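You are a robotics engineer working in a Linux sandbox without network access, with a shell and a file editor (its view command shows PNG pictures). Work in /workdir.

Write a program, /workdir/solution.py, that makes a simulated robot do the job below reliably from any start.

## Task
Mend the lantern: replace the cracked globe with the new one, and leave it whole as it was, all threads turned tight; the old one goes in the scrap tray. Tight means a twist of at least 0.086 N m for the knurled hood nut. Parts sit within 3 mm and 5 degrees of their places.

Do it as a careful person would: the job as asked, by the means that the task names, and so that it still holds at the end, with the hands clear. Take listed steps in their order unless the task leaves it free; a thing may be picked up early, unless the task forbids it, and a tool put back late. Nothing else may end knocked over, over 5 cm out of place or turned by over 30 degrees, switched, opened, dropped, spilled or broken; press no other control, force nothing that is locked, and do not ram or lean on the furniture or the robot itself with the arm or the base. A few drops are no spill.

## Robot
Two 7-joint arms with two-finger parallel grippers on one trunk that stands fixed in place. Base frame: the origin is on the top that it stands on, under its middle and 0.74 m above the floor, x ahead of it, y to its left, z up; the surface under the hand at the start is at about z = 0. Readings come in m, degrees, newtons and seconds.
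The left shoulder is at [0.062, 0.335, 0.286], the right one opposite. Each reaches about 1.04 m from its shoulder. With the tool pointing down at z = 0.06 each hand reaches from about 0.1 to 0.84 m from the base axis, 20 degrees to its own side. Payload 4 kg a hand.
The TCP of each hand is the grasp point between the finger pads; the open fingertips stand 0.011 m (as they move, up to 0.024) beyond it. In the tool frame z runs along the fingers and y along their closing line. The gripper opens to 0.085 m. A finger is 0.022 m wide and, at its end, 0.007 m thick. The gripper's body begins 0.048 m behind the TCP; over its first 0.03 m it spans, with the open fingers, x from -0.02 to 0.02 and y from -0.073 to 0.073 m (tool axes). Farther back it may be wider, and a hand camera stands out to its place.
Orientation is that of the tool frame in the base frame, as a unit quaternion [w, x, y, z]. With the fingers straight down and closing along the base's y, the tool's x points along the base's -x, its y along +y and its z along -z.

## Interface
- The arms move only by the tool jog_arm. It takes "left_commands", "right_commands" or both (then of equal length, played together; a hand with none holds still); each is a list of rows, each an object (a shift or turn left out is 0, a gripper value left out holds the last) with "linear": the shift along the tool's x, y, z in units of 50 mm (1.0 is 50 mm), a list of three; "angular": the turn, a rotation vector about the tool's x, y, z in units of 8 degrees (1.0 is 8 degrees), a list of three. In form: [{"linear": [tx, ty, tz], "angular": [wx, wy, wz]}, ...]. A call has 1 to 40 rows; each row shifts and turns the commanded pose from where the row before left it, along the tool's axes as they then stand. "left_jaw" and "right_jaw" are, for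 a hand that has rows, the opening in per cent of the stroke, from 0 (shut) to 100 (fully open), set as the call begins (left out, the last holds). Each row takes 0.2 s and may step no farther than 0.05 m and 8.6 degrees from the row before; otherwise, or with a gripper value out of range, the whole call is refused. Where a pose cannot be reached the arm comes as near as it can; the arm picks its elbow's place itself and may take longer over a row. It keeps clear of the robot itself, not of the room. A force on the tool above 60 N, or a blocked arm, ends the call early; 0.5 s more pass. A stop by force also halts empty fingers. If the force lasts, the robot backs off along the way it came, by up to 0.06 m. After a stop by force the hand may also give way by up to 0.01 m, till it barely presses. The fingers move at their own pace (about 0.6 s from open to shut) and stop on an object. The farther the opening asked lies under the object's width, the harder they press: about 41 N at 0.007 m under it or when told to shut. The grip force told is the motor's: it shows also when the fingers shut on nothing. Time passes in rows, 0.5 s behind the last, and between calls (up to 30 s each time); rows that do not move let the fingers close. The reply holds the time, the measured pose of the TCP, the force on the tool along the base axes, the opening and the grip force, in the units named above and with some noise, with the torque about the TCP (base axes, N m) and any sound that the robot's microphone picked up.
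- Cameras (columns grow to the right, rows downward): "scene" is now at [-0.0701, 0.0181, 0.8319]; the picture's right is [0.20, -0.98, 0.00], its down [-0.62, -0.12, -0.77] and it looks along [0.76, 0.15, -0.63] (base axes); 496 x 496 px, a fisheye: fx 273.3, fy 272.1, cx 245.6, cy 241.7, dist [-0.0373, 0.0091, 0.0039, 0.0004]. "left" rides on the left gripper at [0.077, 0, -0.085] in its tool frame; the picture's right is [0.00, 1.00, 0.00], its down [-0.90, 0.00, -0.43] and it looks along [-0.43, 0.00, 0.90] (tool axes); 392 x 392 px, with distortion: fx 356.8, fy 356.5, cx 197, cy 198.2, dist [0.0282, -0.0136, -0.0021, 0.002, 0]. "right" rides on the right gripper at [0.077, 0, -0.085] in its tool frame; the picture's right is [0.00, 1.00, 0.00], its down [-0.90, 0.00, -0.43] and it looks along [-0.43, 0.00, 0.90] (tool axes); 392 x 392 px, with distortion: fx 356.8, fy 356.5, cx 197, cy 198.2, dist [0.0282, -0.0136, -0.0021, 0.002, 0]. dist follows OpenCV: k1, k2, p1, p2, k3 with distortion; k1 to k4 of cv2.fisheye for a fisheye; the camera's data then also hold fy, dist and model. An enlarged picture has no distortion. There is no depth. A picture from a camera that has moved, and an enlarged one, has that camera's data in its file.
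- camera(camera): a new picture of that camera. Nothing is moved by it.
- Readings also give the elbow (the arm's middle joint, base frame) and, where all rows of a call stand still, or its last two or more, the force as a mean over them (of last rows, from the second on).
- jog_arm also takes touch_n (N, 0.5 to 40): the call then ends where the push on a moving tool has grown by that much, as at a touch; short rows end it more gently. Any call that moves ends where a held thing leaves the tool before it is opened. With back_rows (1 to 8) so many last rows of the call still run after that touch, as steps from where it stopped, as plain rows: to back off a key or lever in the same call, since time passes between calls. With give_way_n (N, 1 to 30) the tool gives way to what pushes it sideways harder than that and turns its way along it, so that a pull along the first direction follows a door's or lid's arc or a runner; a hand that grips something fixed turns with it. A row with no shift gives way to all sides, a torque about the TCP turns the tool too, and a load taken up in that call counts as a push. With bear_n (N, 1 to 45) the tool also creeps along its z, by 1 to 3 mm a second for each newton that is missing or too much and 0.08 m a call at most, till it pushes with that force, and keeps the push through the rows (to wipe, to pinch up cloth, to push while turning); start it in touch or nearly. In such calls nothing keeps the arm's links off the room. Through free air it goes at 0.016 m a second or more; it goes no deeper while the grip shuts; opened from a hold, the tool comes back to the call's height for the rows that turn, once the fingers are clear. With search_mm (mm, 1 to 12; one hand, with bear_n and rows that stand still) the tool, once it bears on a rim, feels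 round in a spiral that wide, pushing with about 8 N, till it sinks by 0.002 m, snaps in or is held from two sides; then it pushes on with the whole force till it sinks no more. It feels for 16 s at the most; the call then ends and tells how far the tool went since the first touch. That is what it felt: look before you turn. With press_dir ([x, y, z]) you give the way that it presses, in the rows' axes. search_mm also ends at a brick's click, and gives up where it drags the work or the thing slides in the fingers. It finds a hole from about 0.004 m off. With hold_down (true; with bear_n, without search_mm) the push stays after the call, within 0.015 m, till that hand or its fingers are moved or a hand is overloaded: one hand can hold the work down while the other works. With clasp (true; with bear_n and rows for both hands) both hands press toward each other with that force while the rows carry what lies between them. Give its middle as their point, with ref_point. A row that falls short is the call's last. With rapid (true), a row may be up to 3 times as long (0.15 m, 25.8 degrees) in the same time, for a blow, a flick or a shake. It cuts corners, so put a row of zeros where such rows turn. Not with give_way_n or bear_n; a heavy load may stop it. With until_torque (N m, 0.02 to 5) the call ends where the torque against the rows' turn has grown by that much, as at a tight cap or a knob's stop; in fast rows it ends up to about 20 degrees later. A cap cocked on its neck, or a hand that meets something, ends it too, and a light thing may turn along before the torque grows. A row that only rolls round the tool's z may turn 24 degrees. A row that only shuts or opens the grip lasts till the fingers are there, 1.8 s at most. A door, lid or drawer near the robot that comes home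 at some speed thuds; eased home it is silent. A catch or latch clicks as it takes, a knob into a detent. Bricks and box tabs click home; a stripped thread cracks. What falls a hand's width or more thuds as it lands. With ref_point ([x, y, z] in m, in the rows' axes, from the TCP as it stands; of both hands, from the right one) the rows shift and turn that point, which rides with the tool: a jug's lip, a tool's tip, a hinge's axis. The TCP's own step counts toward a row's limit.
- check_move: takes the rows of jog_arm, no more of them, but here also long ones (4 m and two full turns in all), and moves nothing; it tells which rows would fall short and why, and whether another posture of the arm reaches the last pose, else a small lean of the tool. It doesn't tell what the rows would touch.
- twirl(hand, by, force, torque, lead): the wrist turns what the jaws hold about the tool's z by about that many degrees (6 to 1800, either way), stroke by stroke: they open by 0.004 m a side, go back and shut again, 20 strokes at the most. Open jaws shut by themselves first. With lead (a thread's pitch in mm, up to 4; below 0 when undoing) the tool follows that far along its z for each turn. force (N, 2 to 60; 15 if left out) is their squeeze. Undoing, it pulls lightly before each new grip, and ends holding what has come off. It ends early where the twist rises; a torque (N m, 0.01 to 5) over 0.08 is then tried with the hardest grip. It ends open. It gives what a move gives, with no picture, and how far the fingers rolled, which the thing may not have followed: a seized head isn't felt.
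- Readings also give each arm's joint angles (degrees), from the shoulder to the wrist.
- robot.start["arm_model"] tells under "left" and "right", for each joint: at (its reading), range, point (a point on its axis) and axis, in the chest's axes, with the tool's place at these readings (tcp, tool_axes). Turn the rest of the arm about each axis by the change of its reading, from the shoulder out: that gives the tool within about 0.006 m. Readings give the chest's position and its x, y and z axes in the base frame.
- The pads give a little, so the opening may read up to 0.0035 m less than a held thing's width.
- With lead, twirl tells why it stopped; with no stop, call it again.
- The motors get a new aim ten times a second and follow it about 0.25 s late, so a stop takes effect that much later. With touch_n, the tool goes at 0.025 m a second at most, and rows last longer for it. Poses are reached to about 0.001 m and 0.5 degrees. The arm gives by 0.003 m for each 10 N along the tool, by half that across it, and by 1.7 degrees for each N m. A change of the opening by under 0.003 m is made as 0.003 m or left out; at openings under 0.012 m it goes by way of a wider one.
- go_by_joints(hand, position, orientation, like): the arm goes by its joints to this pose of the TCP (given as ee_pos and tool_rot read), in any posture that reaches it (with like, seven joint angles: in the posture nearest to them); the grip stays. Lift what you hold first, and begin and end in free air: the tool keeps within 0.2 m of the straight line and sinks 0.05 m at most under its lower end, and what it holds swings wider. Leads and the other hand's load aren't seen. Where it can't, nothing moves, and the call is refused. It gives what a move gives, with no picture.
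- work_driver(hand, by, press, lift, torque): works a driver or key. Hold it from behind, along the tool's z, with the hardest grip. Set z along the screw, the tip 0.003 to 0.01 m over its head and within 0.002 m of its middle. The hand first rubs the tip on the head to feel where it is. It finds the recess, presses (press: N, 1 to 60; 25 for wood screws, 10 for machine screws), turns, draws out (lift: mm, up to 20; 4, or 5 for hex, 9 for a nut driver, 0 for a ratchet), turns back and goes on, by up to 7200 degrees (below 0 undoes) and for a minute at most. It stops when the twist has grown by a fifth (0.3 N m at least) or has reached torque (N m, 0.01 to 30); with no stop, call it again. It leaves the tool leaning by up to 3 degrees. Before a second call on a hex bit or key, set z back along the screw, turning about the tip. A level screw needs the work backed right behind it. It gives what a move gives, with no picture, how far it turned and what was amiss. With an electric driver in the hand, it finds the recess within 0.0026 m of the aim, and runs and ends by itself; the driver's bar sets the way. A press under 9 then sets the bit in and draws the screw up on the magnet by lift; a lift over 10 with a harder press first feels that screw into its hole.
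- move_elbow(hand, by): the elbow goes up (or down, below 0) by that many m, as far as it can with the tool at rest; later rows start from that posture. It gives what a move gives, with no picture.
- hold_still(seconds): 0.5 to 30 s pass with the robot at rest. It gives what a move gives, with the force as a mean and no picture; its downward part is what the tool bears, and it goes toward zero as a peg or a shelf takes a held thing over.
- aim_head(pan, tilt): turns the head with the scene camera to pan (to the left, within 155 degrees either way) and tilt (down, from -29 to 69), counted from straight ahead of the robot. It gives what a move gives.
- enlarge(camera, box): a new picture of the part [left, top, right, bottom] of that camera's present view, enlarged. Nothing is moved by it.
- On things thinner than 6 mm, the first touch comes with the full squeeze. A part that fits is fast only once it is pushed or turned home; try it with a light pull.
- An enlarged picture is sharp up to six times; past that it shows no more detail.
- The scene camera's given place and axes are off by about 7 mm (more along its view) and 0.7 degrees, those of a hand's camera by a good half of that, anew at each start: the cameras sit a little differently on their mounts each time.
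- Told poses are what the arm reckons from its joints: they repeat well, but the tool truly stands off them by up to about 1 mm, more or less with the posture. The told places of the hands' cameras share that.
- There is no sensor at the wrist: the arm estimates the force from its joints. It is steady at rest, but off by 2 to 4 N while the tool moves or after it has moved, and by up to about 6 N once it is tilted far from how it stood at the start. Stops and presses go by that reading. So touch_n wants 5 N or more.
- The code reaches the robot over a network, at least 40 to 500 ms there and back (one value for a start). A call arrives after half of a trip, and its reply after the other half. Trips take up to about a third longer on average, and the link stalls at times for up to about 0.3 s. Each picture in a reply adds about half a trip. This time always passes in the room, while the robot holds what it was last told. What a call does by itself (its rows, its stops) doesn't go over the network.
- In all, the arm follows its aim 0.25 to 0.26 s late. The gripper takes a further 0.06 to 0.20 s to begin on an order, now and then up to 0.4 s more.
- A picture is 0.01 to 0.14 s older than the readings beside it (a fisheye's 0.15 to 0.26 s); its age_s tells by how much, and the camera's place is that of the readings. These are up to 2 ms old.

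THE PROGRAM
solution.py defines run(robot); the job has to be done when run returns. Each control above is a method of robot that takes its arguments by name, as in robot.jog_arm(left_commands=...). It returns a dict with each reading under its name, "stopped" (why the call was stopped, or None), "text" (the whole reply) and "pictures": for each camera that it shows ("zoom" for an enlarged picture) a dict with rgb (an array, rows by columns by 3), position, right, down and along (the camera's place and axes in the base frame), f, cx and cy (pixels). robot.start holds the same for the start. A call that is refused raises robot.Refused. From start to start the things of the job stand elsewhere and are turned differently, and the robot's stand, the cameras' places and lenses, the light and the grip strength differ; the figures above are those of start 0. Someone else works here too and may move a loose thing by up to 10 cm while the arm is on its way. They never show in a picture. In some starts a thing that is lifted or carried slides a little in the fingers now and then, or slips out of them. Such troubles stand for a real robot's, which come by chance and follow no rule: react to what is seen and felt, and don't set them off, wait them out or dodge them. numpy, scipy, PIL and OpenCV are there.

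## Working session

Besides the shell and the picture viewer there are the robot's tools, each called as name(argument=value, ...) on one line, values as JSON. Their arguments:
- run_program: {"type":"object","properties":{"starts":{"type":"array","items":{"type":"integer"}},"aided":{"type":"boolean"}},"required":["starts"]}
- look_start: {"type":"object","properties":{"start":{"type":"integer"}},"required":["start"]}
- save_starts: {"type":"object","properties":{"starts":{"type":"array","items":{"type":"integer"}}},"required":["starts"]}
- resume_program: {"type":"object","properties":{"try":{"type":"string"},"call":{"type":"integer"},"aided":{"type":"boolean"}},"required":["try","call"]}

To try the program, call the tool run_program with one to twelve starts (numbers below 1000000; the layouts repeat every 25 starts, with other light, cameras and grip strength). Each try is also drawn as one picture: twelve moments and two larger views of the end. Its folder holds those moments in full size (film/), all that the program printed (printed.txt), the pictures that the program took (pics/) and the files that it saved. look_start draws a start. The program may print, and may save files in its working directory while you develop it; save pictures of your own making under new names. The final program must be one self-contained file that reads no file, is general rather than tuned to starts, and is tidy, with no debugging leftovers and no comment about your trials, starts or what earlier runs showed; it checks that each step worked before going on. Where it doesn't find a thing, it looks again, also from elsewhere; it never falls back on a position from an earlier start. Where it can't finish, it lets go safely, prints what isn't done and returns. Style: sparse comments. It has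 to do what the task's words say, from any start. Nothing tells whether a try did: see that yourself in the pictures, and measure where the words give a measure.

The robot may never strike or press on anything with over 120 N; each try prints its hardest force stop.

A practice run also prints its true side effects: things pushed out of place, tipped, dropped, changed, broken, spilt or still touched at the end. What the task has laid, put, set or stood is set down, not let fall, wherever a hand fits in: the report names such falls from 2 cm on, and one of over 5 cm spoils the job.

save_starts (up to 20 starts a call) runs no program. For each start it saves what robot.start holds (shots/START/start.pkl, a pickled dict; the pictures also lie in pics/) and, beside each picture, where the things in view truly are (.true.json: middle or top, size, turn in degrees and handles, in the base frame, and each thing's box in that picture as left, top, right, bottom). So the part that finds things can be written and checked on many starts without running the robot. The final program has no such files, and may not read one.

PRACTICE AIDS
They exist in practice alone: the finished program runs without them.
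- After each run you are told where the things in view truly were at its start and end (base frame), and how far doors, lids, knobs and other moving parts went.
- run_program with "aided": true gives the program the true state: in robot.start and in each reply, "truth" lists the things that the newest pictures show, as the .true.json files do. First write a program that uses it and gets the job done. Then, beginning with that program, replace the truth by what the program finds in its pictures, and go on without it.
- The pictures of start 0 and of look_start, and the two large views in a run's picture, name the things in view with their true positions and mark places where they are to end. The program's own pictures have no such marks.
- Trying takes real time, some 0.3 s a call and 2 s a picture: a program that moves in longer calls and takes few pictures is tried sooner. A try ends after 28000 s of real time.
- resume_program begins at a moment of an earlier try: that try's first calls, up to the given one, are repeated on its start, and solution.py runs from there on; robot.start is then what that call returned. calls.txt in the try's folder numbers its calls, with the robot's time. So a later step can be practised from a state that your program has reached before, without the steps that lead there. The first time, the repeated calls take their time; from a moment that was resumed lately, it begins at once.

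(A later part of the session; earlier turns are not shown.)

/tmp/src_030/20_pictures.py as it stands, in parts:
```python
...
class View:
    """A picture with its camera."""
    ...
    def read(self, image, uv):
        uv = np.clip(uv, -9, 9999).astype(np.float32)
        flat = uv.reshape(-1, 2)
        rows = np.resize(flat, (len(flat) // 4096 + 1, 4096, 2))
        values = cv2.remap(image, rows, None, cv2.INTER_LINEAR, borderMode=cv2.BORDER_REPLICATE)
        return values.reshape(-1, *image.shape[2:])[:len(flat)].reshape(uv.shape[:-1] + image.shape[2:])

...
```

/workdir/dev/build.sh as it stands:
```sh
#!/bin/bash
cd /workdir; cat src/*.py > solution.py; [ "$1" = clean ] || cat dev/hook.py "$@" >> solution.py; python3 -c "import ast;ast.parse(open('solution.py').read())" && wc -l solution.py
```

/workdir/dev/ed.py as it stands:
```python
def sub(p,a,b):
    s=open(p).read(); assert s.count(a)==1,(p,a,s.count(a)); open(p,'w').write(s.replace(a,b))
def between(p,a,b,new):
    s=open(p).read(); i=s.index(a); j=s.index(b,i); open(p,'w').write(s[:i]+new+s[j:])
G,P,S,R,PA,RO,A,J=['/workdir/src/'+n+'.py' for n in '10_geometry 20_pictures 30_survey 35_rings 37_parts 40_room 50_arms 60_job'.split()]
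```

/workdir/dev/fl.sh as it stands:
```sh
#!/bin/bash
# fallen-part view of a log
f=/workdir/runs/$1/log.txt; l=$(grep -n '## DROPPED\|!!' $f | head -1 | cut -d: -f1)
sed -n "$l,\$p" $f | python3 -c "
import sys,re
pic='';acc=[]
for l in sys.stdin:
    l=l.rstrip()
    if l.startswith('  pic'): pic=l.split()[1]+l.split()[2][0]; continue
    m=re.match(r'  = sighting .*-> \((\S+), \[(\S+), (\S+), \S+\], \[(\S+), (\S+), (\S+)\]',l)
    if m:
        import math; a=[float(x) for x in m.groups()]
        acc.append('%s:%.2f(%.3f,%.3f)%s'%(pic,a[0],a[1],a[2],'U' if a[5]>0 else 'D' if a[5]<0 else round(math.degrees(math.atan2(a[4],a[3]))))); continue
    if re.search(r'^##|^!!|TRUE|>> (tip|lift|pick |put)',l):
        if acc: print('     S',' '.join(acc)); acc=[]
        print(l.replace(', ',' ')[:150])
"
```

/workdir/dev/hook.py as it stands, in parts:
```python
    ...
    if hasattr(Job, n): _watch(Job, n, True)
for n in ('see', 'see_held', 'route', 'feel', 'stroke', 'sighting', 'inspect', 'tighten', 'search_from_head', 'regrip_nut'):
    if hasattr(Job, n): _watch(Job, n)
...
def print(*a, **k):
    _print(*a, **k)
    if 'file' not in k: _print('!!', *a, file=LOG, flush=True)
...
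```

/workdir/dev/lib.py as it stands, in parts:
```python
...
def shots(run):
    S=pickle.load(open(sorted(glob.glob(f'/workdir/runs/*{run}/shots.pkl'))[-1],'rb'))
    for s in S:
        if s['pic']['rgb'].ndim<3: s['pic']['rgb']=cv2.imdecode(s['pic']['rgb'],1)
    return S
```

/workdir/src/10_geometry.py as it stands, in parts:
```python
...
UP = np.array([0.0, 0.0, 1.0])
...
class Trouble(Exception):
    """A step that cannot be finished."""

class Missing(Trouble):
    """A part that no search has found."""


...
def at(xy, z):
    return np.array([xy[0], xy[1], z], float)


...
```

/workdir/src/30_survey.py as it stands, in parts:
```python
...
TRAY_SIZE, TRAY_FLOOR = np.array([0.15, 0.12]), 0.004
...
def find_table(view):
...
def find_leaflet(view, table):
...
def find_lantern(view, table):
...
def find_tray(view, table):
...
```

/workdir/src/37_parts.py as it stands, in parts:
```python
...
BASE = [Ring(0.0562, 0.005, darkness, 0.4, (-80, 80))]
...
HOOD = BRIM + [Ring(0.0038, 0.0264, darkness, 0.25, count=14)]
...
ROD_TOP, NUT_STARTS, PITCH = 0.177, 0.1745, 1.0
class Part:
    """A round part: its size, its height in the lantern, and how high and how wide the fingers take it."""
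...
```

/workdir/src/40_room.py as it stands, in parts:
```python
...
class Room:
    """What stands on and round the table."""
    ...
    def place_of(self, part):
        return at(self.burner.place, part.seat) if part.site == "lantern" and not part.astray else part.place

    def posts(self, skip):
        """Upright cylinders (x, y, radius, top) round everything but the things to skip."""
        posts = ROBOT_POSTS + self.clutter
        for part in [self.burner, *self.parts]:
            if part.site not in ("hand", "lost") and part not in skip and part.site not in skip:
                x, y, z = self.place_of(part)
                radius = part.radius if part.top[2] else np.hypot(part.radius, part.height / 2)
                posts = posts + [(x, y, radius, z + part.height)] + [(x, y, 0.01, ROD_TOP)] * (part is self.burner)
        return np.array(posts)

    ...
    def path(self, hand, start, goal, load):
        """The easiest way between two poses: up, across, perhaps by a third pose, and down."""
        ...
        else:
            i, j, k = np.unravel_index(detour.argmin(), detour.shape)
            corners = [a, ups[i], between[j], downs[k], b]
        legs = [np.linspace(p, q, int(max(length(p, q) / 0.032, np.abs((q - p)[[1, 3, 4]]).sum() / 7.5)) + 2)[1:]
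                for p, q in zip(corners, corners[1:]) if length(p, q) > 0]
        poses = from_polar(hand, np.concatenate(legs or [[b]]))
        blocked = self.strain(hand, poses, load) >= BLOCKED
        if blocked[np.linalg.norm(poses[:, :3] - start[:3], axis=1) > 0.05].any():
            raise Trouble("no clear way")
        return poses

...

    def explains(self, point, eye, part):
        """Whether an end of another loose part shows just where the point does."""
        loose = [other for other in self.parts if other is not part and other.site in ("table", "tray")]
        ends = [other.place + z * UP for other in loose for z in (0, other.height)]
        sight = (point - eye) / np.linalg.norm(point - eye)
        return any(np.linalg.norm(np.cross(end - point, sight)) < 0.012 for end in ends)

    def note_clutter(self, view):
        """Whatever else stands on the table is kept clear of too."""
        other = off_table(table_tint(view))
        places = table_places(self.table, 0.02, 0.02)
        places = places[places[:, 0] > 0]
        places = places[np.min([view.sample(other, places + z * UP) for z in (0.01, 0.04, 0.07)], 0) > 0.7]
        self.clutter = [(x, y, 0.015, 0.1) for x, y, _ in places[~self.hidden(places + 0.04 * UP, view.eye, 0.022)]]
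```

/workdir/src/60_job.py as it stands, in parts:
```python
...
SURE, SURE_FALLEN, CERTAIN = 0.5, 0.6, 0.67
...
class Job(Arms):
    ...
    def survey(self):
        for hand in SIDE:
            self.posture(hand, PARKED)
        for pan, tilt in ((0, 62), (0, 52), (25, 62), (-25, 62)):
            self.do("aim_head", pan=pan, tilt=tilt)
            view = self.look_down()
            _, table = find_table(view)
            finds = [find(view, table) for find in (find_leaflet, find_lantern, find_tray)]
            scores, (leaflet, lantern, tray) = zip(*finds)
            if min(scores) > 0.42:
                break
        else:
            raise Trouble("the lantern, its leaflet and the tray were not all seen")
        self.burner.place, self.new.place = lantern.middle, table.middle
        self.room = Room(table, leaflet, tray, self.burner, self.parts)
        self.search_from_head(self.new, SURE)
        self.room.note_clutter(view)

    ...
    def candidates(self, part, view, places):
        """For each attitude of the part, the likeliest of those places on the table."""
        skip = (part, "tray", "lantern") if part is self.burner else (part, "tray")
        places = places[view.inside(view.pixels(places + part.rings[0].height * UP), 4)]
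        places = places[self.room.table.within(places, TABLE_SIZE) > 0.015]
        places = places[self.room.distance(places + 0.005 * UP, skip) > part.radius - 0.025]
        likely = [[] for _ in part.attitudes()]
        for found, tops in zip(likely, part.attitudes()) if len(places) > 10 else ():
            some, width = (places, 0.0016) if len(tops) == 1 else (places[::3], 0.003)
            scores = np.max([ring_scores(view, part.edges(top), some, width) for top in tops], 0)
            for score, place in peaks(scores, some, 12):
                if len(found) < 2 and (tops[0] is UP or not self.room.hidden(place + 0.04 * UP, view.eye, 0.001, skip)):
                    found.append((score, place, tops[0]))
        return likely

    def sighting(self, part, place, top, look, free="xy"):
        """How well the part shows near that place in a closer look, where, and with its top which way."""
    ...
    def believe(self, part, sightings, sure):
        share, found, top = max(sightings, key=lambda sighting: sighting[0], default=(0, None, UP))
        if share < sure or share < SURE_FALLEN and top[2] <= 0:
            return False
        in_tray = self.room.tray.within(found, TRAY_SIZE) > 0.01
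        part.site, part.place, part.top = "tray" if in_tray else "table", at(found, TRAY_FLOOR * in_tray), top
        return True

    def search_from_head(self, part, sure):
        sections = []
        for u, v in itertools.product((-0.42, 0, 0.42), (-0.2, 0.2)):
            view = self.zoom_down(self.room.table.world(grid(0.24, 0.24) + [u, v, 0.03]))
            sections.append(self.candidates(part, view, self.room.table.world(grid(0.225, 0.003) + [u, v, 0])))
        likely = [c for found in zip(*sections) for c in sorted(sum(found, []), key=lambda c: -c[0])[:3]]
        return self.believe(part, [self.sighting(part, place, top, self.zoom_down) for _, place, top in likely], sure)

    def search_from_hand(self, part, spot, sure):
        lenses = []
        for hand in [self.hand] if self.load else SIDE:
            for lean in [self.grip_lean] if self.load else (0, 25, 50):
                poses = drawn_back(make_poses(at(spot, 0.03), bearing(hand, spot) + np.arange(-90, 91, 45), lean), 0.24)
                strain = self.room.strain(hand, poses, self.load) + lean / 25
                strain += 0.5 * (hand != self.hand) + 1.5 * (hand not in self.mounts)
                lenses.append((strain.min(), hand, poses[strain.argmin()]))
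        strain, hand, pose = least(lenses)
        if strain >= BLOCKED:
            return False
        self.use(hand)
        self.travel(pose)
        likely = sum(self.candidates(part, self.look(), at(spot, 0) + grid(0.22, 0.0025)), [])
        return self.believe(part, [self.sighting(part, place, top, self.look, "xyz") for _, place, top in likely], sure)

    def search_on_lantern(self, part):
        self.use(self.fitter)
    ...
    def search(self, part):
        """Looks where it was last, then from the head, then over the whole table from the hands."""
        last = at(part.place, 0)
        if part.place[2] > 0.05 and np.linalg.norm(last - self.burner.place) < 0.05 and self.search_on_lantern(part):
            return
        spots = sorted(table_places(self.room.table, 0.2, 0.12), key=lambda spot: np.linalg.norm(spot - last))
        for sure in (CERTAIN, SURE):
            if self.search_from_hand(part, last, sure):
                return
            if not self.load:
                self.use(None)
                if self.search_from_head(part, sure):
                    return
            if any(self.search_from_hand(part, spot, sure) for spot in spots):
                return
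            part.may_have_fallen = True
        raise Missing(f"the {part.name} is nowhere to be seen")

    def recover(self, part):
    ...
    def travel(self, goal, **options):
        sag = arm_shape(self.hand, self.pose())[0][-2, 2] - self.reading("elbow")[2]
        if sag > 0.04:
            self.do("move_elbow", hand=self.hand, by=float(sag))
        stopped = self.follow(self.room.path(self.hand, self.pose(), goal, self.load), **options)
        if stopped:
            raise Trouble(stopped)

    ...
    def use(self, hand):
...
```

View /workdir/pics/m.png

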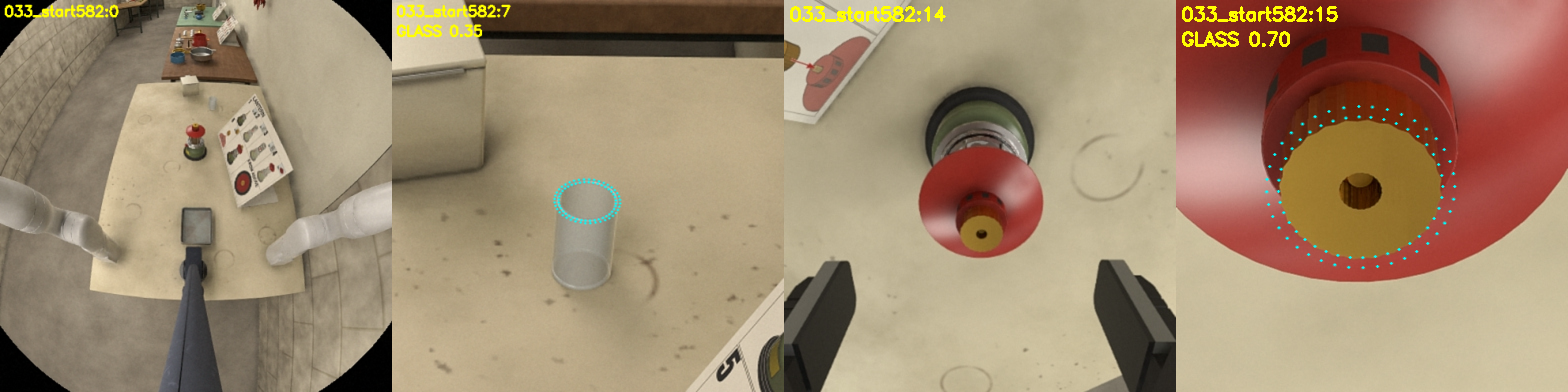

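```bash
cd /workdir && python3 - <<'EOF'
import sys; sys.path.insert(0,'/workdir/dev')
from lib import *
S=shots('033_start582'); v=View(S[0]['pic']); t=find_table(v)[1]; l=find_leaflet(v,t)[1]; la=find_lantern(v,t)[1]; tr=find_tray(v,t)[1]
b=Part("lantern", BASE, 0.057, 0.085, 0, 0, 0, 0); b.site='table'; b.place=la.middle
h=Part("hood", HOOD, 0.0435, 0.027, 0.142, 0.04, 0.033, 0.02)
r=Room(t,l,tr,b,[h]); r.note_clutter(v); print(la.middle, np.round(r.clutter,3))
EOF
```

```text
[0.54459546 0.00271084 0.        ] [[ 1.17   0.292  0.015  0.1  ]
 [ 1.169  0.272  0.015  0.1  ]
 [ 1.169  0.252  0.015  0.1  ]
 [ 1.169  0.232  0.015  0.1  ]
 [ 1.167  0.152  0.015  0.1  ]
 [ 1.167  0.132  0.015  0.1  ]
 [ 1.166  0.072  0.015  0.1  ]
 [ 1.146  0.072  0.015  0.1  ]
 [ 1.126  0.073  0.015  0.1  ]
 [ 1.166  0.052  0.015  0.1  ]
 [ 1.146  0.052  0.015  0.1  ]
 [ 1.165  0.032  0.015  0.1  ]
 [ 1.145  0.032  0.015  0.1  ]
 [ 1.125  0.033  0.015  0.1  ]
 [ 1.145  0.012  0.015  0.1  ]
 [ 1.145 -0.008  0.015  0.1  ]
 [ 1.164 -0.048  0.015  0.1  ]
 [ 1.163 -0.068  0.015  0.1  ]
 [ 1.163 -0.088  0.015  0.1  ]
 [ 0.863 -0.083  0.015  0.1  ]
 [ 1.163 -0.108  0.015  0.1  ]
 [ 1.143 -0.108  0.015  0.1  ]
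 [ 0.883 -0.103  0.015  0.1  ]
 [ 0.863 -0.103  0.015  0.1  ]
 [ 0.843 -0.103  0.015  0.1  ]
 [ 1.162 -0.128  0.015  0.1  ]
 [ 1.162 -0.148  0.015  0.1  ]
 [ 1.162 -0.168  0.015  0.1  ]
 [ 1.161 -0.188  0.015  0.1  ]
 [ 1.161 -0.208  0.015  0.1  ]
 [ 1.161 -0.228  0.015  0.1  ]
 [ 1.16  -0.248  0.015  0.1  ]
 [ 1.16  -0.268  0.015  0.1  ]
 [ 1.16  -0.288  0.015  0.1  ]
 [ 1.159 -0.308  0.015  0.1  ]
 [ 1.159 -0.328  0.015  0.1  ]
 [ 1.159 -0.348  0.015  0.1  ]
 [ 1.139 -0.348  0.015  0.1  ]
 [ 1.158 -0.368  0.015  0.1  ]
 [ 1.138 -0.368  0.015  0.1  ]
 [ 1.158 -0.388  0.015  0.1  ]]
```

```bash
cd /workdir && cat > /tmp/e.py <<'EOF'
exec(open('/workdir/dev/ed.py').read())
between(RO,'    def explains(self','        sight = (point - eye)','''    def explains(self, point, eye, part):
        """Whether an end of another part shows just where the point does."""
        ends = [self.place_of(other) + z * UP for other in self.known(self.whole(part)) for z in (0, other.height)]
''')
sub(RO,'''    def posts(self, skip):''','''    def whole(self, part):
        """The part with all that sits on it."""
        return (part, "lantern") if part is self.burner else (part,)

    def known(self, skip):
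        return [part for part in (self.burner, *self.parts)
                if part not in skip and part.site not in ("hand", "lost", *skip)]

    def posts(self, skip):''')
between(RO,'        for part in [self.burner, *self.parts]:','        return np.array(posts)','''        for part in self.known(skip):
            x, y, z = self.place_of(part)
            radius = part.radius if part.top[2] else np.hypot(part.radius, part.height / 2)
            posts = posts + [(x, y, radius, z + part.height)] + [(x, y, 0.01, ROD_TOP)] * (part is self.burner)
''')
sub(RO,'''    def note_clutter(self''','''    def forget_clutter(self, place, radius):
        self.clutter = [post for post in self.clutter if np.hypot(*(post[:2] - place[:2])) > radius]

    def note_clutter(self''')
sub(J,'''        skip = (part, "tray", "lantern") if part is self.burner else (part, "tray")
''','''        skip = (*self.room.whole(part), "tray")
''')
sub(J,'''at(found, TRAY_FLOOR * in_tray), top
        return True
''','''at(found, TRAY_FLOOR * in_tray), top
        self.room.forget_clutter(found, part.radius + 0.04)
        return True
''')
sub(J,'''    def search_from_head(self, part, sure):
''','''    def sightings_from_head(self, part):
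''')
sub(J,'''        return self.believe(part, [self.sighting(part, place, top, self.zoom_down) for _, place, top in likely], sure)
''','''        sightings = [self.sighting(part, place, top, self.zoom_down) for _, place, top in likely]
        return sorted(sightings, key=lambda sighting: -sighting[0])
''')
sub(J,'''        self.search_from_head(self.new, SURE)
''','''        sightings = self.sightings_from_head(self.new)
        if sightings and not self.believe(self.new, sightings, SURE):
            self.new.place = sightings[0][1]
''')
sub(J,'''            if not self.load:
                self.use(None)
                if self.search_from_head(part, sure):
                    return
            if any(self.search_from_hand(part, spot, sure) for spot in spots):
                return
''','''            if not self.load:
                self.use(None)
            sightings = [] if self.load else self.sightings_from_head(part)
            if self.believe(part, sightings, sure):
                return
            hints = [place for share, place, _ in sightings[:3] if share > 0.25]
            if any(self.search_from_hand(part, spot, sure) for spot in hints + spots):
                return
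''')
EOF
python3 /tmp/e.py; sed -i "s/'search_from_head', //" dev/hook.py; grep -n "self.burner, \"lantern\"" src/60_job.py; python3 dev/fake.py 0 6; dev/build.sh; for r in 576 581 586 594; do echo == $r; dev/ctx.sh 033_start$r 4 3 1 | cut -c1-170; done
```

```text
268:        strain = self.room.strain(hand, make_poses(point, turns, 0), skip=(self.burner, "lantern"))
283:        skip = {"lantern": (self.burner, "lantern"), "tray": ("tray",)}.get(site, ()) + (part,)
0  t 265 cpu 5 caddy 9.000 clutter 0 L[0.404 0.038] N[0.413 0.283] T[ 0.365 -0.28 ]
    nut:l0>tab[0.61, 0.25] hoo:l0>tab[0.22, 0.1] gua:l0>tab[0.52, 0.43] cra:l0>tra new:l0>lan gua:l0>lan hoo:l0>lan nut:l0>lan stroke 250
6  t 285 cpu 6 caddy 9.000 clutter 4 L[0.302 0.157] N[0.242 0.313] T[ 0.063 -0.16 ]
    nut:r0>tab[0.2, -0.01] hoo:r0>tab[0.12, 0.16] gua:r0>tab[0.31, -0.33] cra:r0>tab[0.2, -0.1] cra:r-15>tra new:r0>lan gua:r0>lan hoo:r0>lan nut:r0>lan stroke 250
1576 solution.py
== 576
  = see (HOOD [.5012 .2819 .0] .005) -> None
>> back_off ()
500.7 j3 ((left_jaw 91.65)) [.5006 .2819 .0399] [-6.5 -.2] F [.0 .4 -.5] Tz -.2 g .078 .1 el .01 
502.5 j6  [.5005 .2817 .1094] [-6.5 -.1] F [-0.6 1.5 -1.4] Tz -.16 g .078 .2 el .01 
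!! trying again: the hood is not between the fingers
>> bring (hood lantern)
  = route (hood lantern) -> (left 0 lantern [.2394 .01 .142])
>> pick (hood left 0)
== 581
426.1 j6  [.2412 .313 .1305] [54.6 .0] F [-0.1 -2.3 1.3] Tz .0 g .0456 .0 el .04 ['stopped in row 6 (right hand): the held thing left the tool; 
>> back_off ()
427.6 j3 ((right_jaw 70.59)) [.2414 .3131 .1304] [54.6 .0] F [-0.1 -2.3 1.5] Tz -.01 g .0605 .1 el .04 
428.4 j1  [.2414 .3127 .1397] [54.6 .0] F [.4 -.7 -.1] Tz .07 g .0605 .0 el .04 
!! trying again: stopped in row 6 (right hand): the held thing left the tool; 
>> bring (new globe lantern)
>> search (new globe)
== 586
  = see (HOOD [.1316 .1544 .0] .005) -> None
>> back_off ()
513.2 j3 ((right_jaw 92.24)) [.1319 .155 .0398] [21.8 -.1] F [-1.8 -.2 1.6] Tz .02 g .0784 .0 el .01 
515.1 j6  [.1318 .1554 .1098] [21.8 -.2] F [-0.5 -1.3 .2] Tz -.21 g .0784 .1 el .01 
!! trying again: the hood is not between the fingers
>> bring (hood lantern)
  = route (hood lantern) -> (right 0 lantern [.2335 .3025 .142])
>> pick (hood right 0)
== 594
>> put (nut table [.2826 .1932 .0])
279.1 j12  [.4162 .1334 .2528] [89.0 .0] F [2.0 .5 .6] Tz -.03 g .0 31.2 el .03 ['heard: thud' 'stopped in row 4 (left hand): the held thing left the tool; 
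>> back_off ()
281.1 j3 ((left_jaw 70.59)) [.4163 .1333 .2529] [89.0 .1] F [1.8 .3 .8] Tz -.01 g .0602 .0 el .03 
!! trying again: stopped in row 4 (left hand): the held thing left the tool; 
>> bring (nut table)
>> search (nut)
```

```bash
cd /workdir && grep -h '^!!' runs/02[3-9]*/log.txt runs/03*/log.txt | sed 's/row [0-9]* ([a-z]* hand)//' | cut -c1-90 | sort | uniq -c | sort -rn | head -40; dev/fl.sh 033_start594 | cut -c1-200 | head
```

```text
     27 !! trying again: stopped in : the held thing left the tool; the commanded pose is now the 
     17 !! trying again: the guard is not where it was
     12 !! trying again: the new globe is not where it was
     12 !! not done: the nut is not in its place at the lantern
     12 !! not done: the nut has not been turned tight
     11 !! trying again: no hand can bring the guard to the lantern
     11 !! not done: the hood is not in its place at the lantern
     11 !! not done: the guard is not in its place at the lantern
      9 !! trying again: the new globe is not between the fingers
      9 !! not done: the new globe is not in its place at the lantern
      7 !! not done: the cracked globe is not in its place at the tray
      6 !! trying again: the nut is not where it was
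      6 !! trying again: the nut is not between the fingers
      6 !! trying again: the arm fell short
      6 !! trying again: no hand can stand the guard up
      6 !! trying again: no hand can bring the guard to the tray
      5 !! trying again: the hood is not where it was
      5 !! trying again: the fingers met something over the nut
      5 !! trying again: no hand can bring the new globe to the lantern
      5 !! trying again: no hand can bring the cracked globe to the tray
      4 !! trying again: the hood is not between the fingers
      3 !! trying again: the guard is not between the fingers
      2 !! trying again: the guard lies otherwise
      2 !! trying again: the fingers missed the guard
      2 !! trying again: the fingers met something over the guard
      2 !! trying again: the cracked globe is not where it was
      2 !! trying again: no clear way
      2 !! giving up: no hand can bring the guard to the lantern
      1 !! trying again: the nut has slipped out
      1 !! trying again: the fingers met something over the new globe
      1 !! trying again: the fingers met something over the hood
      1 !! trying again: the cracked globe lies otherwise
      1 !! nd
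      1 !! giving up: the new globe is not where it was
      1 !! giving up: the guard is not where it was
      1 !! giving up: the fingers met something over the nut
      1 !! giving up: stopped in : the arm was blocked (upper arm on something outside); the comma
      1 !! giving up: no hand can stand the guard up
      1 !! giving up: no hand can bring the new globe to the lantern
      1 !! giving up: no hand can bring the guard to the tray
!! trying again: stopped in row 4 (left hand): the held thing left the tool; the commanded pose is now the measured one
     S 28l:0.73(0.422,0.032)U 29l:0.32(0.479,0.115)U
>> pick (hood left 0)
>> lift (hood 0 [0.4782 0.1331 0.229 -26.1266 0.0])
>> put (hood table [0.2826 0.1932 0.0])
>> pick (guard left 0)
>> lift (guard 0 [0.4783 0.1338 0.257 -25.6544 0.0])
>> put (guard table [0.6426 0.2832 0.0])
>> pick (cracked globe left 0)
>> lift (cracked globe 0 [0.4773 0.1335 0.249 -25.766 0.0])
```

```bash
cd /workdir && grep -l "no clear way\|fell short\|met something over the nut" runs/02[3-9]*/log.txt runs/03*/log.txt; cat > /tmp/e.py <<'EOF'
exec(open('/workdir/dev/ed.py').read())
sub(G,'''class Missing(Trouble):''','''class NoWay(Trouble):
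    """A move for which there is no room."""


class Missing(Trouble):''')
sub(RO,'raise Trouble("no clear way")','raise NoWay("no clear way")')
sub(J,'''        self.use(hand)
        self.travel(pose)
        likely =''','''        self.use(hand)
        try:
            self.travel(pose)
        except NoWay:
            return False
        likely =''')
EOF
python3 /tmp/e.py; dev/build.sh
```

```text
runs/023_start206/log.txt
runs/023_start309/log.txt
runs/027_start425/log.txt
runs/027_start427/log.txt
runs/028_start450/log.txt
runs/028_start452/log.txt
runs/029_start486/log.txt
1583 solution.py
```

run_program(starts=[582,595,597,607,608,610,612,622,631,633,637,647])

```text
start 582: the program ran to its end; ended at 834 s after 293 calls; force stops 0; side effects: none; picture: runs/034_start582/film.png
truly, at the start (base frame, m): lantern burner middle [0.558, 0.0, 0.089], turned -162.0 degrees; new globe middle [0.904, -0.097, 0.033], turned 170.0 degrees; globe guard middle [0.558, 0.0, 0.11], turned -162.0 degrees; lantern hood middle [0.558, 0.0, 0.155], turned -162.0 degrees; knurled hood nut middle [0.558, 0.0, 0.175], turned -162.0 degrees; cracked globe middle [0.558, 0.0, 0.109], turned -162.0 degrees; scrap tray top [0.18, -0.01, 0.004], turned -180.0 degrees; lantern leaflet middle [0.485, -0.243, 0.133], turned -171.0 degrees; scrap tray middle [0.18, -0.01, 0.013], turned -180.0 degrees
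truly, at the end (base frame, m): lantern burner middle [0.558, -0.001, 0.089], turned -162.0 degrees; new globe middle [0.558, -0.001, 0.109], turned 168.0 degrees; globe guard middle [0.557, -0.001, 0.11], turned -162.0 degrees; lantern hood middle [0.558, -0.001, 0.155], turned -167.0 degrees; knurled hood nut middle [0.558, -0.001, 0.175], turned -24.0 degrees; cracked globe middle [0.188, -0.011, 0.037], turned -162.0 degrees; scrap tray top [0.18, -0.01, 0.004], turned -180.0 degrees
truly, parts that move: starch caddy lid turns from 0 (shut) to 105 (open) degrees: -0 at the start, -0 to -0 on the way, -0 at the end

start 595: the program ran to its end; ended at 698 s after 285 calls; force stops 0; side effects: none; picture: runs/034_start595/film.png
truly, at the start (base frame, m): lantern burner middle [0.521, -0.057, 0.089], turned 166.0 degrees; new globe middle [0.478, 0.131, 0.033], turned 167.0 degrees; globe guard middle [0.521, -0.057, 0.11], turned 166.0 degrees; lantern hood middle [0.521, -0.057, 0.155], turned 166.0 degrees; knurled hood nut middle [0.521, -0.057, 0.175], turned 166.0 degrees; cracked globe middle [0.521, -0.057, 0.109], turned 166.0 degrees; scrap tray top [0.18, -0.01, 0.004], turned -180.0 degrees; lantern leaflet middle [0.512, -0.248, 0.133], turned 179.0 degrees; scrap tray middle [0.18, -0.01, 0.013], turned -180.0 degrees
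truly, at the end (base frame, m): lantern burner middle [0.521, -0.057, 0.089], turned 166.0 degrees; new globe middle [0.522, -0.057, 0.109], turned 168.0 degrees; globe guard middle [0.523, -0.057, 0.11], turned 166.0 degrees; lantern hood middle [0.522, -0.057, 0.155], turned 166.0 degrees; knurled hood nut middle [0.521, -0.057, 0.175], turned -48.0 degrees; cracked globe middle [0.182, -0.003, 0.037], turned 166.0 degrees; scrap tray top [0.18, -0.01, 0.004], turned -180.0 degrees
truly, parts that move: starch caddy lid turns from 0 (shut) to 105 (open) degrees: -0 at the start, -0 to -0 on the way, -0 at the end
trying again: the guard is not where it was

start 597: the program ran to its end; ended at 914 s after 314 calls; force stops 0; side effects: none; picture: runs/034_start597/film.png
truly, at the start (base frame, m): lantern burner middle [0.681, -0.123, 0.089], turned -158.0 degrees; new globe middle [0.858, -0.113, 0.033], turned 124.0 degrees; globe guard middle [0.681, -0.123, 0.11], turned -158.0 degrees; lantern hood middle [0.681, -0.123, 0.155], turned -158.0 degrees; knurled hood nut middle [0.681, -0.123, 0.175], turned -158.0 degrees; cracked globe middle [0.681, -0.123, 0.109], turned -158.0 degrees; scrap tray top [0.516, 0.056, 0.004], turned 25.0 degrees; lantern leaflet middle [0.338, -0.181, 0.133], turned 171.0 degrees; scrap tray middle [0.516, 0.056, 0.013], turned 25.0 degrees
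truly, at the end (base frame, m): lantern burner middle [0.681, -0.123, 0.089], turned 74.0 degrees; new globe middle [0.681, -0.122, 0.109], turned 124.0 degrees; globe guard middle [0.681, -0.122, 0.11], turned 73.0 degrees; lantern hood middle [0.681, -0.122, 0.155], turned 72.0 degrees; knurled hood nut middle [0.681, -0.123, 0.175], turned -14.0 degrees; cracked globe middle [0.519, 0.058, 0.037], turned 69.0 degrees; scrap tray top [0.516, 0.056, 0.004], turned 25.0 degrees
truly, parts that move: starch caddy lid turns from 0 (shut) to 105 (open) degrees: -0 at the start, -0 to -0 on the way, -0 at the end

start 607: the program ran to its end; ended at 772 s after 337 calls; force stops 0; side effects: none; picture: runs/034_start607/film.png
truly, at the start (base frame, m): lantern burner middle [0.558, -0.001, 0.089], turned -162.0 degrees; new globe middle [0.904, -0.097, 0.033], turned 170.0 degrees; globe guard middle [0.558, -0.001, 0.11], turned -162.0 degrees; lantern hood middle [0.558, -0.001, 0.155], turned -162.0 degrees; knurled hood nut middle [0.558, -0.001, 0.175], turned -162.0 degrees; cracked globe middle [0.558, -0.001, 0.109], turned -162.0 degrees; scrap tray top [0.18, -0.01, 0.004], turned -180.0 degrees; lantern leaflet middle [0.485, -0.243, 0.133], turned -171.0 degrees
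truly, at the end (base frame, m): lantern burner middle [0.558, -0.001, 0.089], turned -162.0 degrees; new globe middle [0.904, -0.097, 0.033], turned 170.0 degrees; globe guard middle [0.384, 0.013, 0.034], turned -162.0 degrees; lantern hood middle [0.599, 0.22, 0.014], turned -162.0 degrees; cracked globe middle [0.188, -0.009, 0.037], turned -162.0 degrees; scrap tray top [0.18, -0.01, 0.004], turned -180.0 degrees
truly, parts that move: starch caddy lid turns from 0 (shut) to 105 (open) degrees: -0 at the start, -0 to -0 on the way, -0 at the end
trying again: no hand can bring the new globe to the lantern
trying again: no hand can bring the new globe to the lantern
trying again: no hand can bring the new globe to the lantern
trying again: no hand can bring the new globe to the lantern
trying again: no hand can bring the new globe to the lantern
trying again: no hand can bring the new globe to the lantern
giving up: no hand can bring the new globe to the lantern
not done: the nut is not in its place at the lantern
not done: the hood is not in its place at the lantern
not done: the guard is not in its place at the lantern
not done: the new globe is not in its place at the lantern
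not done: the nut has not been turned tight

start 608: the program ran to its end; ended at 746 s after 318 calls; force stops 0; side effects: none; picture: runs/034_start608/film.png
truly, at the start (base frame, m): lantern burner middle [0.683, 0.056, 0.089], turned -172.0 degrees; new globe middle [0.876, 0.07, 0.033], turned 134.0 degrees; globe guard middle [0.683, 0.056, 0.11], turned -172.0 degrees; lantern hood middle [0.683, 0.056, 0.155], turned -172.0 degrees; knurled hood nut middle [0.683, 0.056, 0.175], turned -172.0 degrees; cracked globe middle [0.683, 0.056, 0.109], turned -172.0 degrees; scrap tray top [0.23, -0.01, 0.004], turned -180.0 degrees; lantern leaflet middle [0.504, -0.278, 0.133], turned 164.0 degrees; scrap tray middle [0.23, -0.01, 0.013], turned -180.0 degrees
truly, at the end (base frame, m): lantern burner middle [0.683, 0.056, 0.089], turned -172.0 degrees; new globe middle [0.683, 0.056, 0.109], turned 128.0 degrees; globe guard middle [0.683, 0.056, 0.11], turned -171.0 degrees; lantern hood middle [0.683, 0.056, 0.155], turned 171.0 degrees; knurled hood nut middle [0.683, 0.056, 0.175], turned -120.0 degrees; cracked globe middle [0.233, -0.008, 0.037], turned 147.0 degrees
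truly, parts that move: starch caddy lid turns from 0 (shut) to 105 (open) degrees: -0 at the start, -0 to -0 on the way, -0 at the end
trying again: the hood is not between the fingers
trying again: the hood is not where it was

start 610: the program ran to its end; ended at 746 s after 305 calls; force stops 0; side effects: none; picture: runs/034_start610/film.png
truly, at the start (base frame, m): lantern burner middle [0.503, 0.06, 0.089], turned 138.0 degrees; new globe middle [0.892, 0.014, 0.033], turned -104.0 degrees; globe guard middle [0.503, 0.06, 0.11], turned 138.0 degrees; lantern hood middle [0.503, 0.06, 0.155], turned 138.0 degrees; knurled hood nut middle [0.503, 0.06, 0.175], turned 138.0 degrees; cracked globe middle [0.503, 0.06, 0.109], turned 138.0 degrees; scrap tray top [0.18, -0.01, 0.004], turned -180.0 degrees; lantern leaflet middle [0.526, -0.194, 0.133], turned -174.0 degrees; scrap tray middle [0.18, -0.01, 0.013], turned -180.0 degrees
truly, at the end (base frame, m): lantern burner middle [0.503, 0.06, 0.089], turned 136.0 degrees; new globe middle [0.503, 0.06, 0.109], turned -104.0 degrees; globe guard middle [0.503, 0.061, 0.11], turned 139.0 degrees; lantern hood middle [0.502, 0.06, 0.155], turned 138.0 degrees; knurled hood nut middle [0.503, 0.06, 0.175], turned -21.0 degrees; cracked globe middle [0.184, -0.007, 0.037], turned 137.0 degrees
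truly, parts that move: starch caddy lid turns from 0 (shut) to 105 (open) degrees: -0 at the start, -0 to -0 on the way, -0 at the end

start 612: the program ran to its end; ended at 784 s after 330 calls; force stops 0; side effects: none; picture: runs/034_start612/film.png
truly, at the start (base frame, m): lantern burner middle [0.682, 0.145, 0.089], turned -143.0 degrees; new globe middle [0.928, -0.04, 0.033], turned -84.0 degrees; globe guard middle [0.682, 0.145, 0.11], turned -143.0 degrees; lantern hood middle [0.682, 0.145, 0.155], turned -143.0 degrees; knurled hood nut middle [0.682, 0.145, 0.175], turned -143.0 degrees; cracked globe middle [0.682, 0.145, 0.109], turned -143.0 degrees; scrap tray top [0.18, -0.01, 0.004], turned -180.0 degrees; lantern leaflet middle [0.507, -0.27, 0.133], turned 178.0 degrees
truly, at the end (base frame, m): lantern burner middle [0.68, 0.143, 0.089], turned -138.0 degrees; new globe middle [0.681, 0.143, 0.109], turned -81.0 degrees; globe guard middle [0.68, 0.144, 0.11], turned -140.0 degrees; lantern hood middle [0.68, 0.143, 0.155], turned -133.0 degrees; knurled hood nut middle [0.68, 0.143, 0.175], turned 23.0 degrees; cracked globe middle [0.18, -0.017, 0.037], turned -138.0 degrees
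truly, parts that move: starch caddy lid turns from 0 (shut) to 105 (open) degrees: -0 at the start, -0 to -0 on the way, -0 at the end
trying again: stopped in row 6 (left hand): the held thing left the tool; the commanded pose is now the measured one

start 622: the program ran to its end; ended at 775 s after 317 calls; force stops 0; side effects: none; picture: runs/034_start622/film.png
truly, at the start (base frame, m): lantern burner middle [0.681, -0.123, 0.089], turned -158.0 degrees; new globe middle [0.858, -0.113, 0.033], turned 124.0 degrees; globe guard middle [0.681, -0.123, 0.11], turned -158.0 degrees; lantern hood middle [0.681, -0.123, 0.155], turned -158.0 degrees; knurled hood nut middle [0.681, -0.123, 0.175], turned -158.0 degrees; cracked globe middle [0.681, -0.123, 0.109], turned -158.0 degrees; scrap tray top [0.516, 0.056, 0.004], turned 25.0 degrees; lantern leaflet middle [0.338, -0.181, 0.133], turned 171.0 degrees; scrap tray middle [0.516, 0.056, 0.013], turned 25.0 degrees
truly, at the end (base frame, m): lantern burner middle [0.682, -0.121, 0.089], turned -160.0 degrees; new globe middle [0.682, -0.122, 0.109], turned 122.0 degrees; globe guard middle [0.681, -0.123, 0.11], turned -162.0 degrees; lantern hood middle [0.682, -0.122, 0.155], turned -159.0 degrees; knurled hood nut middle [0.682, -0.121, 0.175], turned -84.0 degrees; cracked globe middle [0.518, 0.052, 0.037], turned -158.0 degrees; scrap tray top [0.516, 0.056, 0.004], turned 25.0 degrees
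truly, parts that move: starch caddy lid turns from 0 (shut) to 105 (open) degrees: -0 at the start, -0 to -0 on the way, -0 at the end

start 631: the program ran to its end; ended at 774 s after 314 calls; force stops 0; side effects: none; picture: runs/034_start631/film.png
truly, at the start (base frame, m): lantern burner middle [0.302, 0.157, 0.089], turned -121.0 degrees; new globe middle [0.242, 0.313, 0.033], turned 162.0 degrees; globe guard middle [0.302, 0.157, 0.11], turned -121.0 degrees; lantern hood middle [0.302, 0.157, 0.155], turned -121.0 degrees; knurled hood nut middle [0.302, 0.157, 0.175], turned -121.0 degrees; cracked globe middle [0.302, 0.157, 0.109], turned -121.0 degrees; scrap tray top [0.064, -0.163, 0.004], turned -135.0 degrees; lantern leaflet middle [0.509, -0.064, 0.133], turned -132.0 degrees
truly, at the end (base frame, m): lantern burner middle [0.302, 0.159, 0.089], turned -122.0 degrees; new globe middle [0.301, 0.159, 0.109], turned 162.0 degrees; globe guard middle [0.302, 0.158, 0.11], turned -127.0 degrees; lantern hood middle [0.302, 0.159, 0.155], turned -123.0 degrees; knurled hood nut middle [0.302, 0.159, 0.175], turned -94.0 degrees; cracked globe middle [0.063, -0.158, 0.037], turned -167.0 degrees; scrap tray top [0.064, -0.163, 0.004], turned -135.0 degrees
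trying again: stopped in row 8 (right hand): the held thing left the tool; the commanded pose is now the measured one

start 633: the program ran to its end; ended at 853 s after 308 calls; force stops 0; side effects: none; picture: runs/034_start633/film.png
truly, at the start (base frame, m): lantern burner middle [0.683, 0.056, 0.089], turned -172.0 degrees; new globe middle [0.876, 0.07, 0.033], turned 134.0 degrees; globe guard middle [0.683, 0.056, 0.11], turned -172.0 degrees; lantern hood middle [0.683, 0.056, 0.155], turned -172.0 degrees; knurled hood nut middle [0.683, 0.056, 0.175], turned -172.0 degrees; cracked globe middle [0.683, 0.056, 0.109], turned -172.0 degrees; scrap tray top [0.23, -0.01, 0.004], turned -180.0 degrees; lantern leaflet middle [0.504, -0.278, 0.133], turned 164.0 degrees; scrap tray middle [0.23, -0.01, 0.013], turned -180.0 degrees
truly, at the end (base frame, m): lantern burner middle [0.683, 0.056, 0.089], turned -173.0 degrees; new globe middle [0.684, 0.056, 0.109], turned 129.0 degrees; globe guard middle [0.684, 0.055, 0.11], turned -170.0 degrees; lantern hood middle [0.684, 0.055, 0.155], turned 175.0 degrees; knurled hood nut middle [0.683, 0.056, 0.175], turned -126.0 degrees; cracked globe middle [0.229, -0.009, 0.037], turned 149.0 degrees
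truly, parts that move: starch caddy lid turns from 0 (shut) to 105 (open) degrees: -0 at the start, -0 to -0 on the way, -0 at the end

start 637: the program ran to its end; ended at 740 s after 307 calls; force stops 0; side effects: none; picture: runs/034_start637/film.png
truly, at the start (base frame, m): lantern burner middle [0.682, 0.145, 0.089], turned -143.0 degrees; new globe middle [0.928, -0.04, 0.033], turned -84.0 degrees; globe guard middle [0.682, 0.145, 0.11], turned -143.0 degrees; lantern hood middle [0.682, 0.145, 0.155], turned -143.0 degrees; cracked globe middle [0.682, 0.145, 0.109], turned -143.0 degrees; scrap tray top [0.18, -0.01, 0.004], turned -180.0 degrees; lantern leaflet middle [0.507, -0.27, 0.133], turned 178.0 degrees; scrap tray middle [0.18, -0.01, 0.013], turned -180.0 degrees
truly, at the end (base frame, m): lantern burner middle [0.683, 0.145, 0.089], turned -144.0 degrees; new globe middle [0.683, 0.146, 0.109], turned -85.0 degrees; globe guard middle [0.682, 0.147, 0.11], turned -145.0 degrees; lantern hood middle [0.683, 0.146, 0.155], turned -145.0 degrees; knurled hood nut middle [0.683, 0.145, 0.175], turned -69.0 degrees; cracked globe middle [0.185, -0.015, 0.037], turned -143.0 degrees
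truly, parts that move: starch caddy lid turns from 0 (shut) to 105 (open) degrees: -0 at the start, -0 to -0 on the way, -0 at the end
trying again: stopped in row 24 (left hand): the held thing left the tool; the commanded pose is now the measured one

start 647: the program ran to its end; ended at 855 s after 320 calls; force stops 0; side effects: none; picture: runs/034_start647/film.png
truly, at the start (base frame, m): lantern burner middle [0.681, -0.123, 0.089], turned -158.0 degrees; new globe middle [0.858, -0.113, 0.033], turned 124.0 degrees; globe guard middle [0.681, -0.123, 0.11], turned -158.0 degrees; lantern hood middle [0.681, -0.123, 0.155], turned -158.0 degrees; knurled hood nut middle [0.681, -0.123, 0.175], turned -158.0 degrees; cracked globe middle [0.681, -0.123, 0.109], turned -158.0 degrees; scrap tray top [0.516, 0.056, 0.004], turned 25.0 degrees; lantern leaflet middle [0.338, -0.181, 0.133], turned 171.0 degrees; scrap tray middle [0.516, 0.056, 0.013], turned 25.0 degrees
truly, at the end (base frame, m): lantern burner middle [0.685, -0.123, 0.089], turned 57.0 degrees; new globe middle [0.685, -0.123, 0.109], turned 123.0 degrees; globe guard middle [0.686, -0.123, 0.11], turned 62.0 degrees; lantern hood middle [0.685, -0.122, 0.155], turned 62.0 degrees; knurled hood nut middle [0.685, -0.123, 0.175], turned -47.0 degrees; cracked globe middle [0.518, 0.06, 0.037], turned 56.0 degrees; scrap tray top [0.516, 0.056, 0.004], turned 25.0 degrees
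truly, parts that move: starch caddy lid turns from 0 (shut) to 105 (open) degrees: -0 at the start, -0 to -0 on the way, -0 at the end
```

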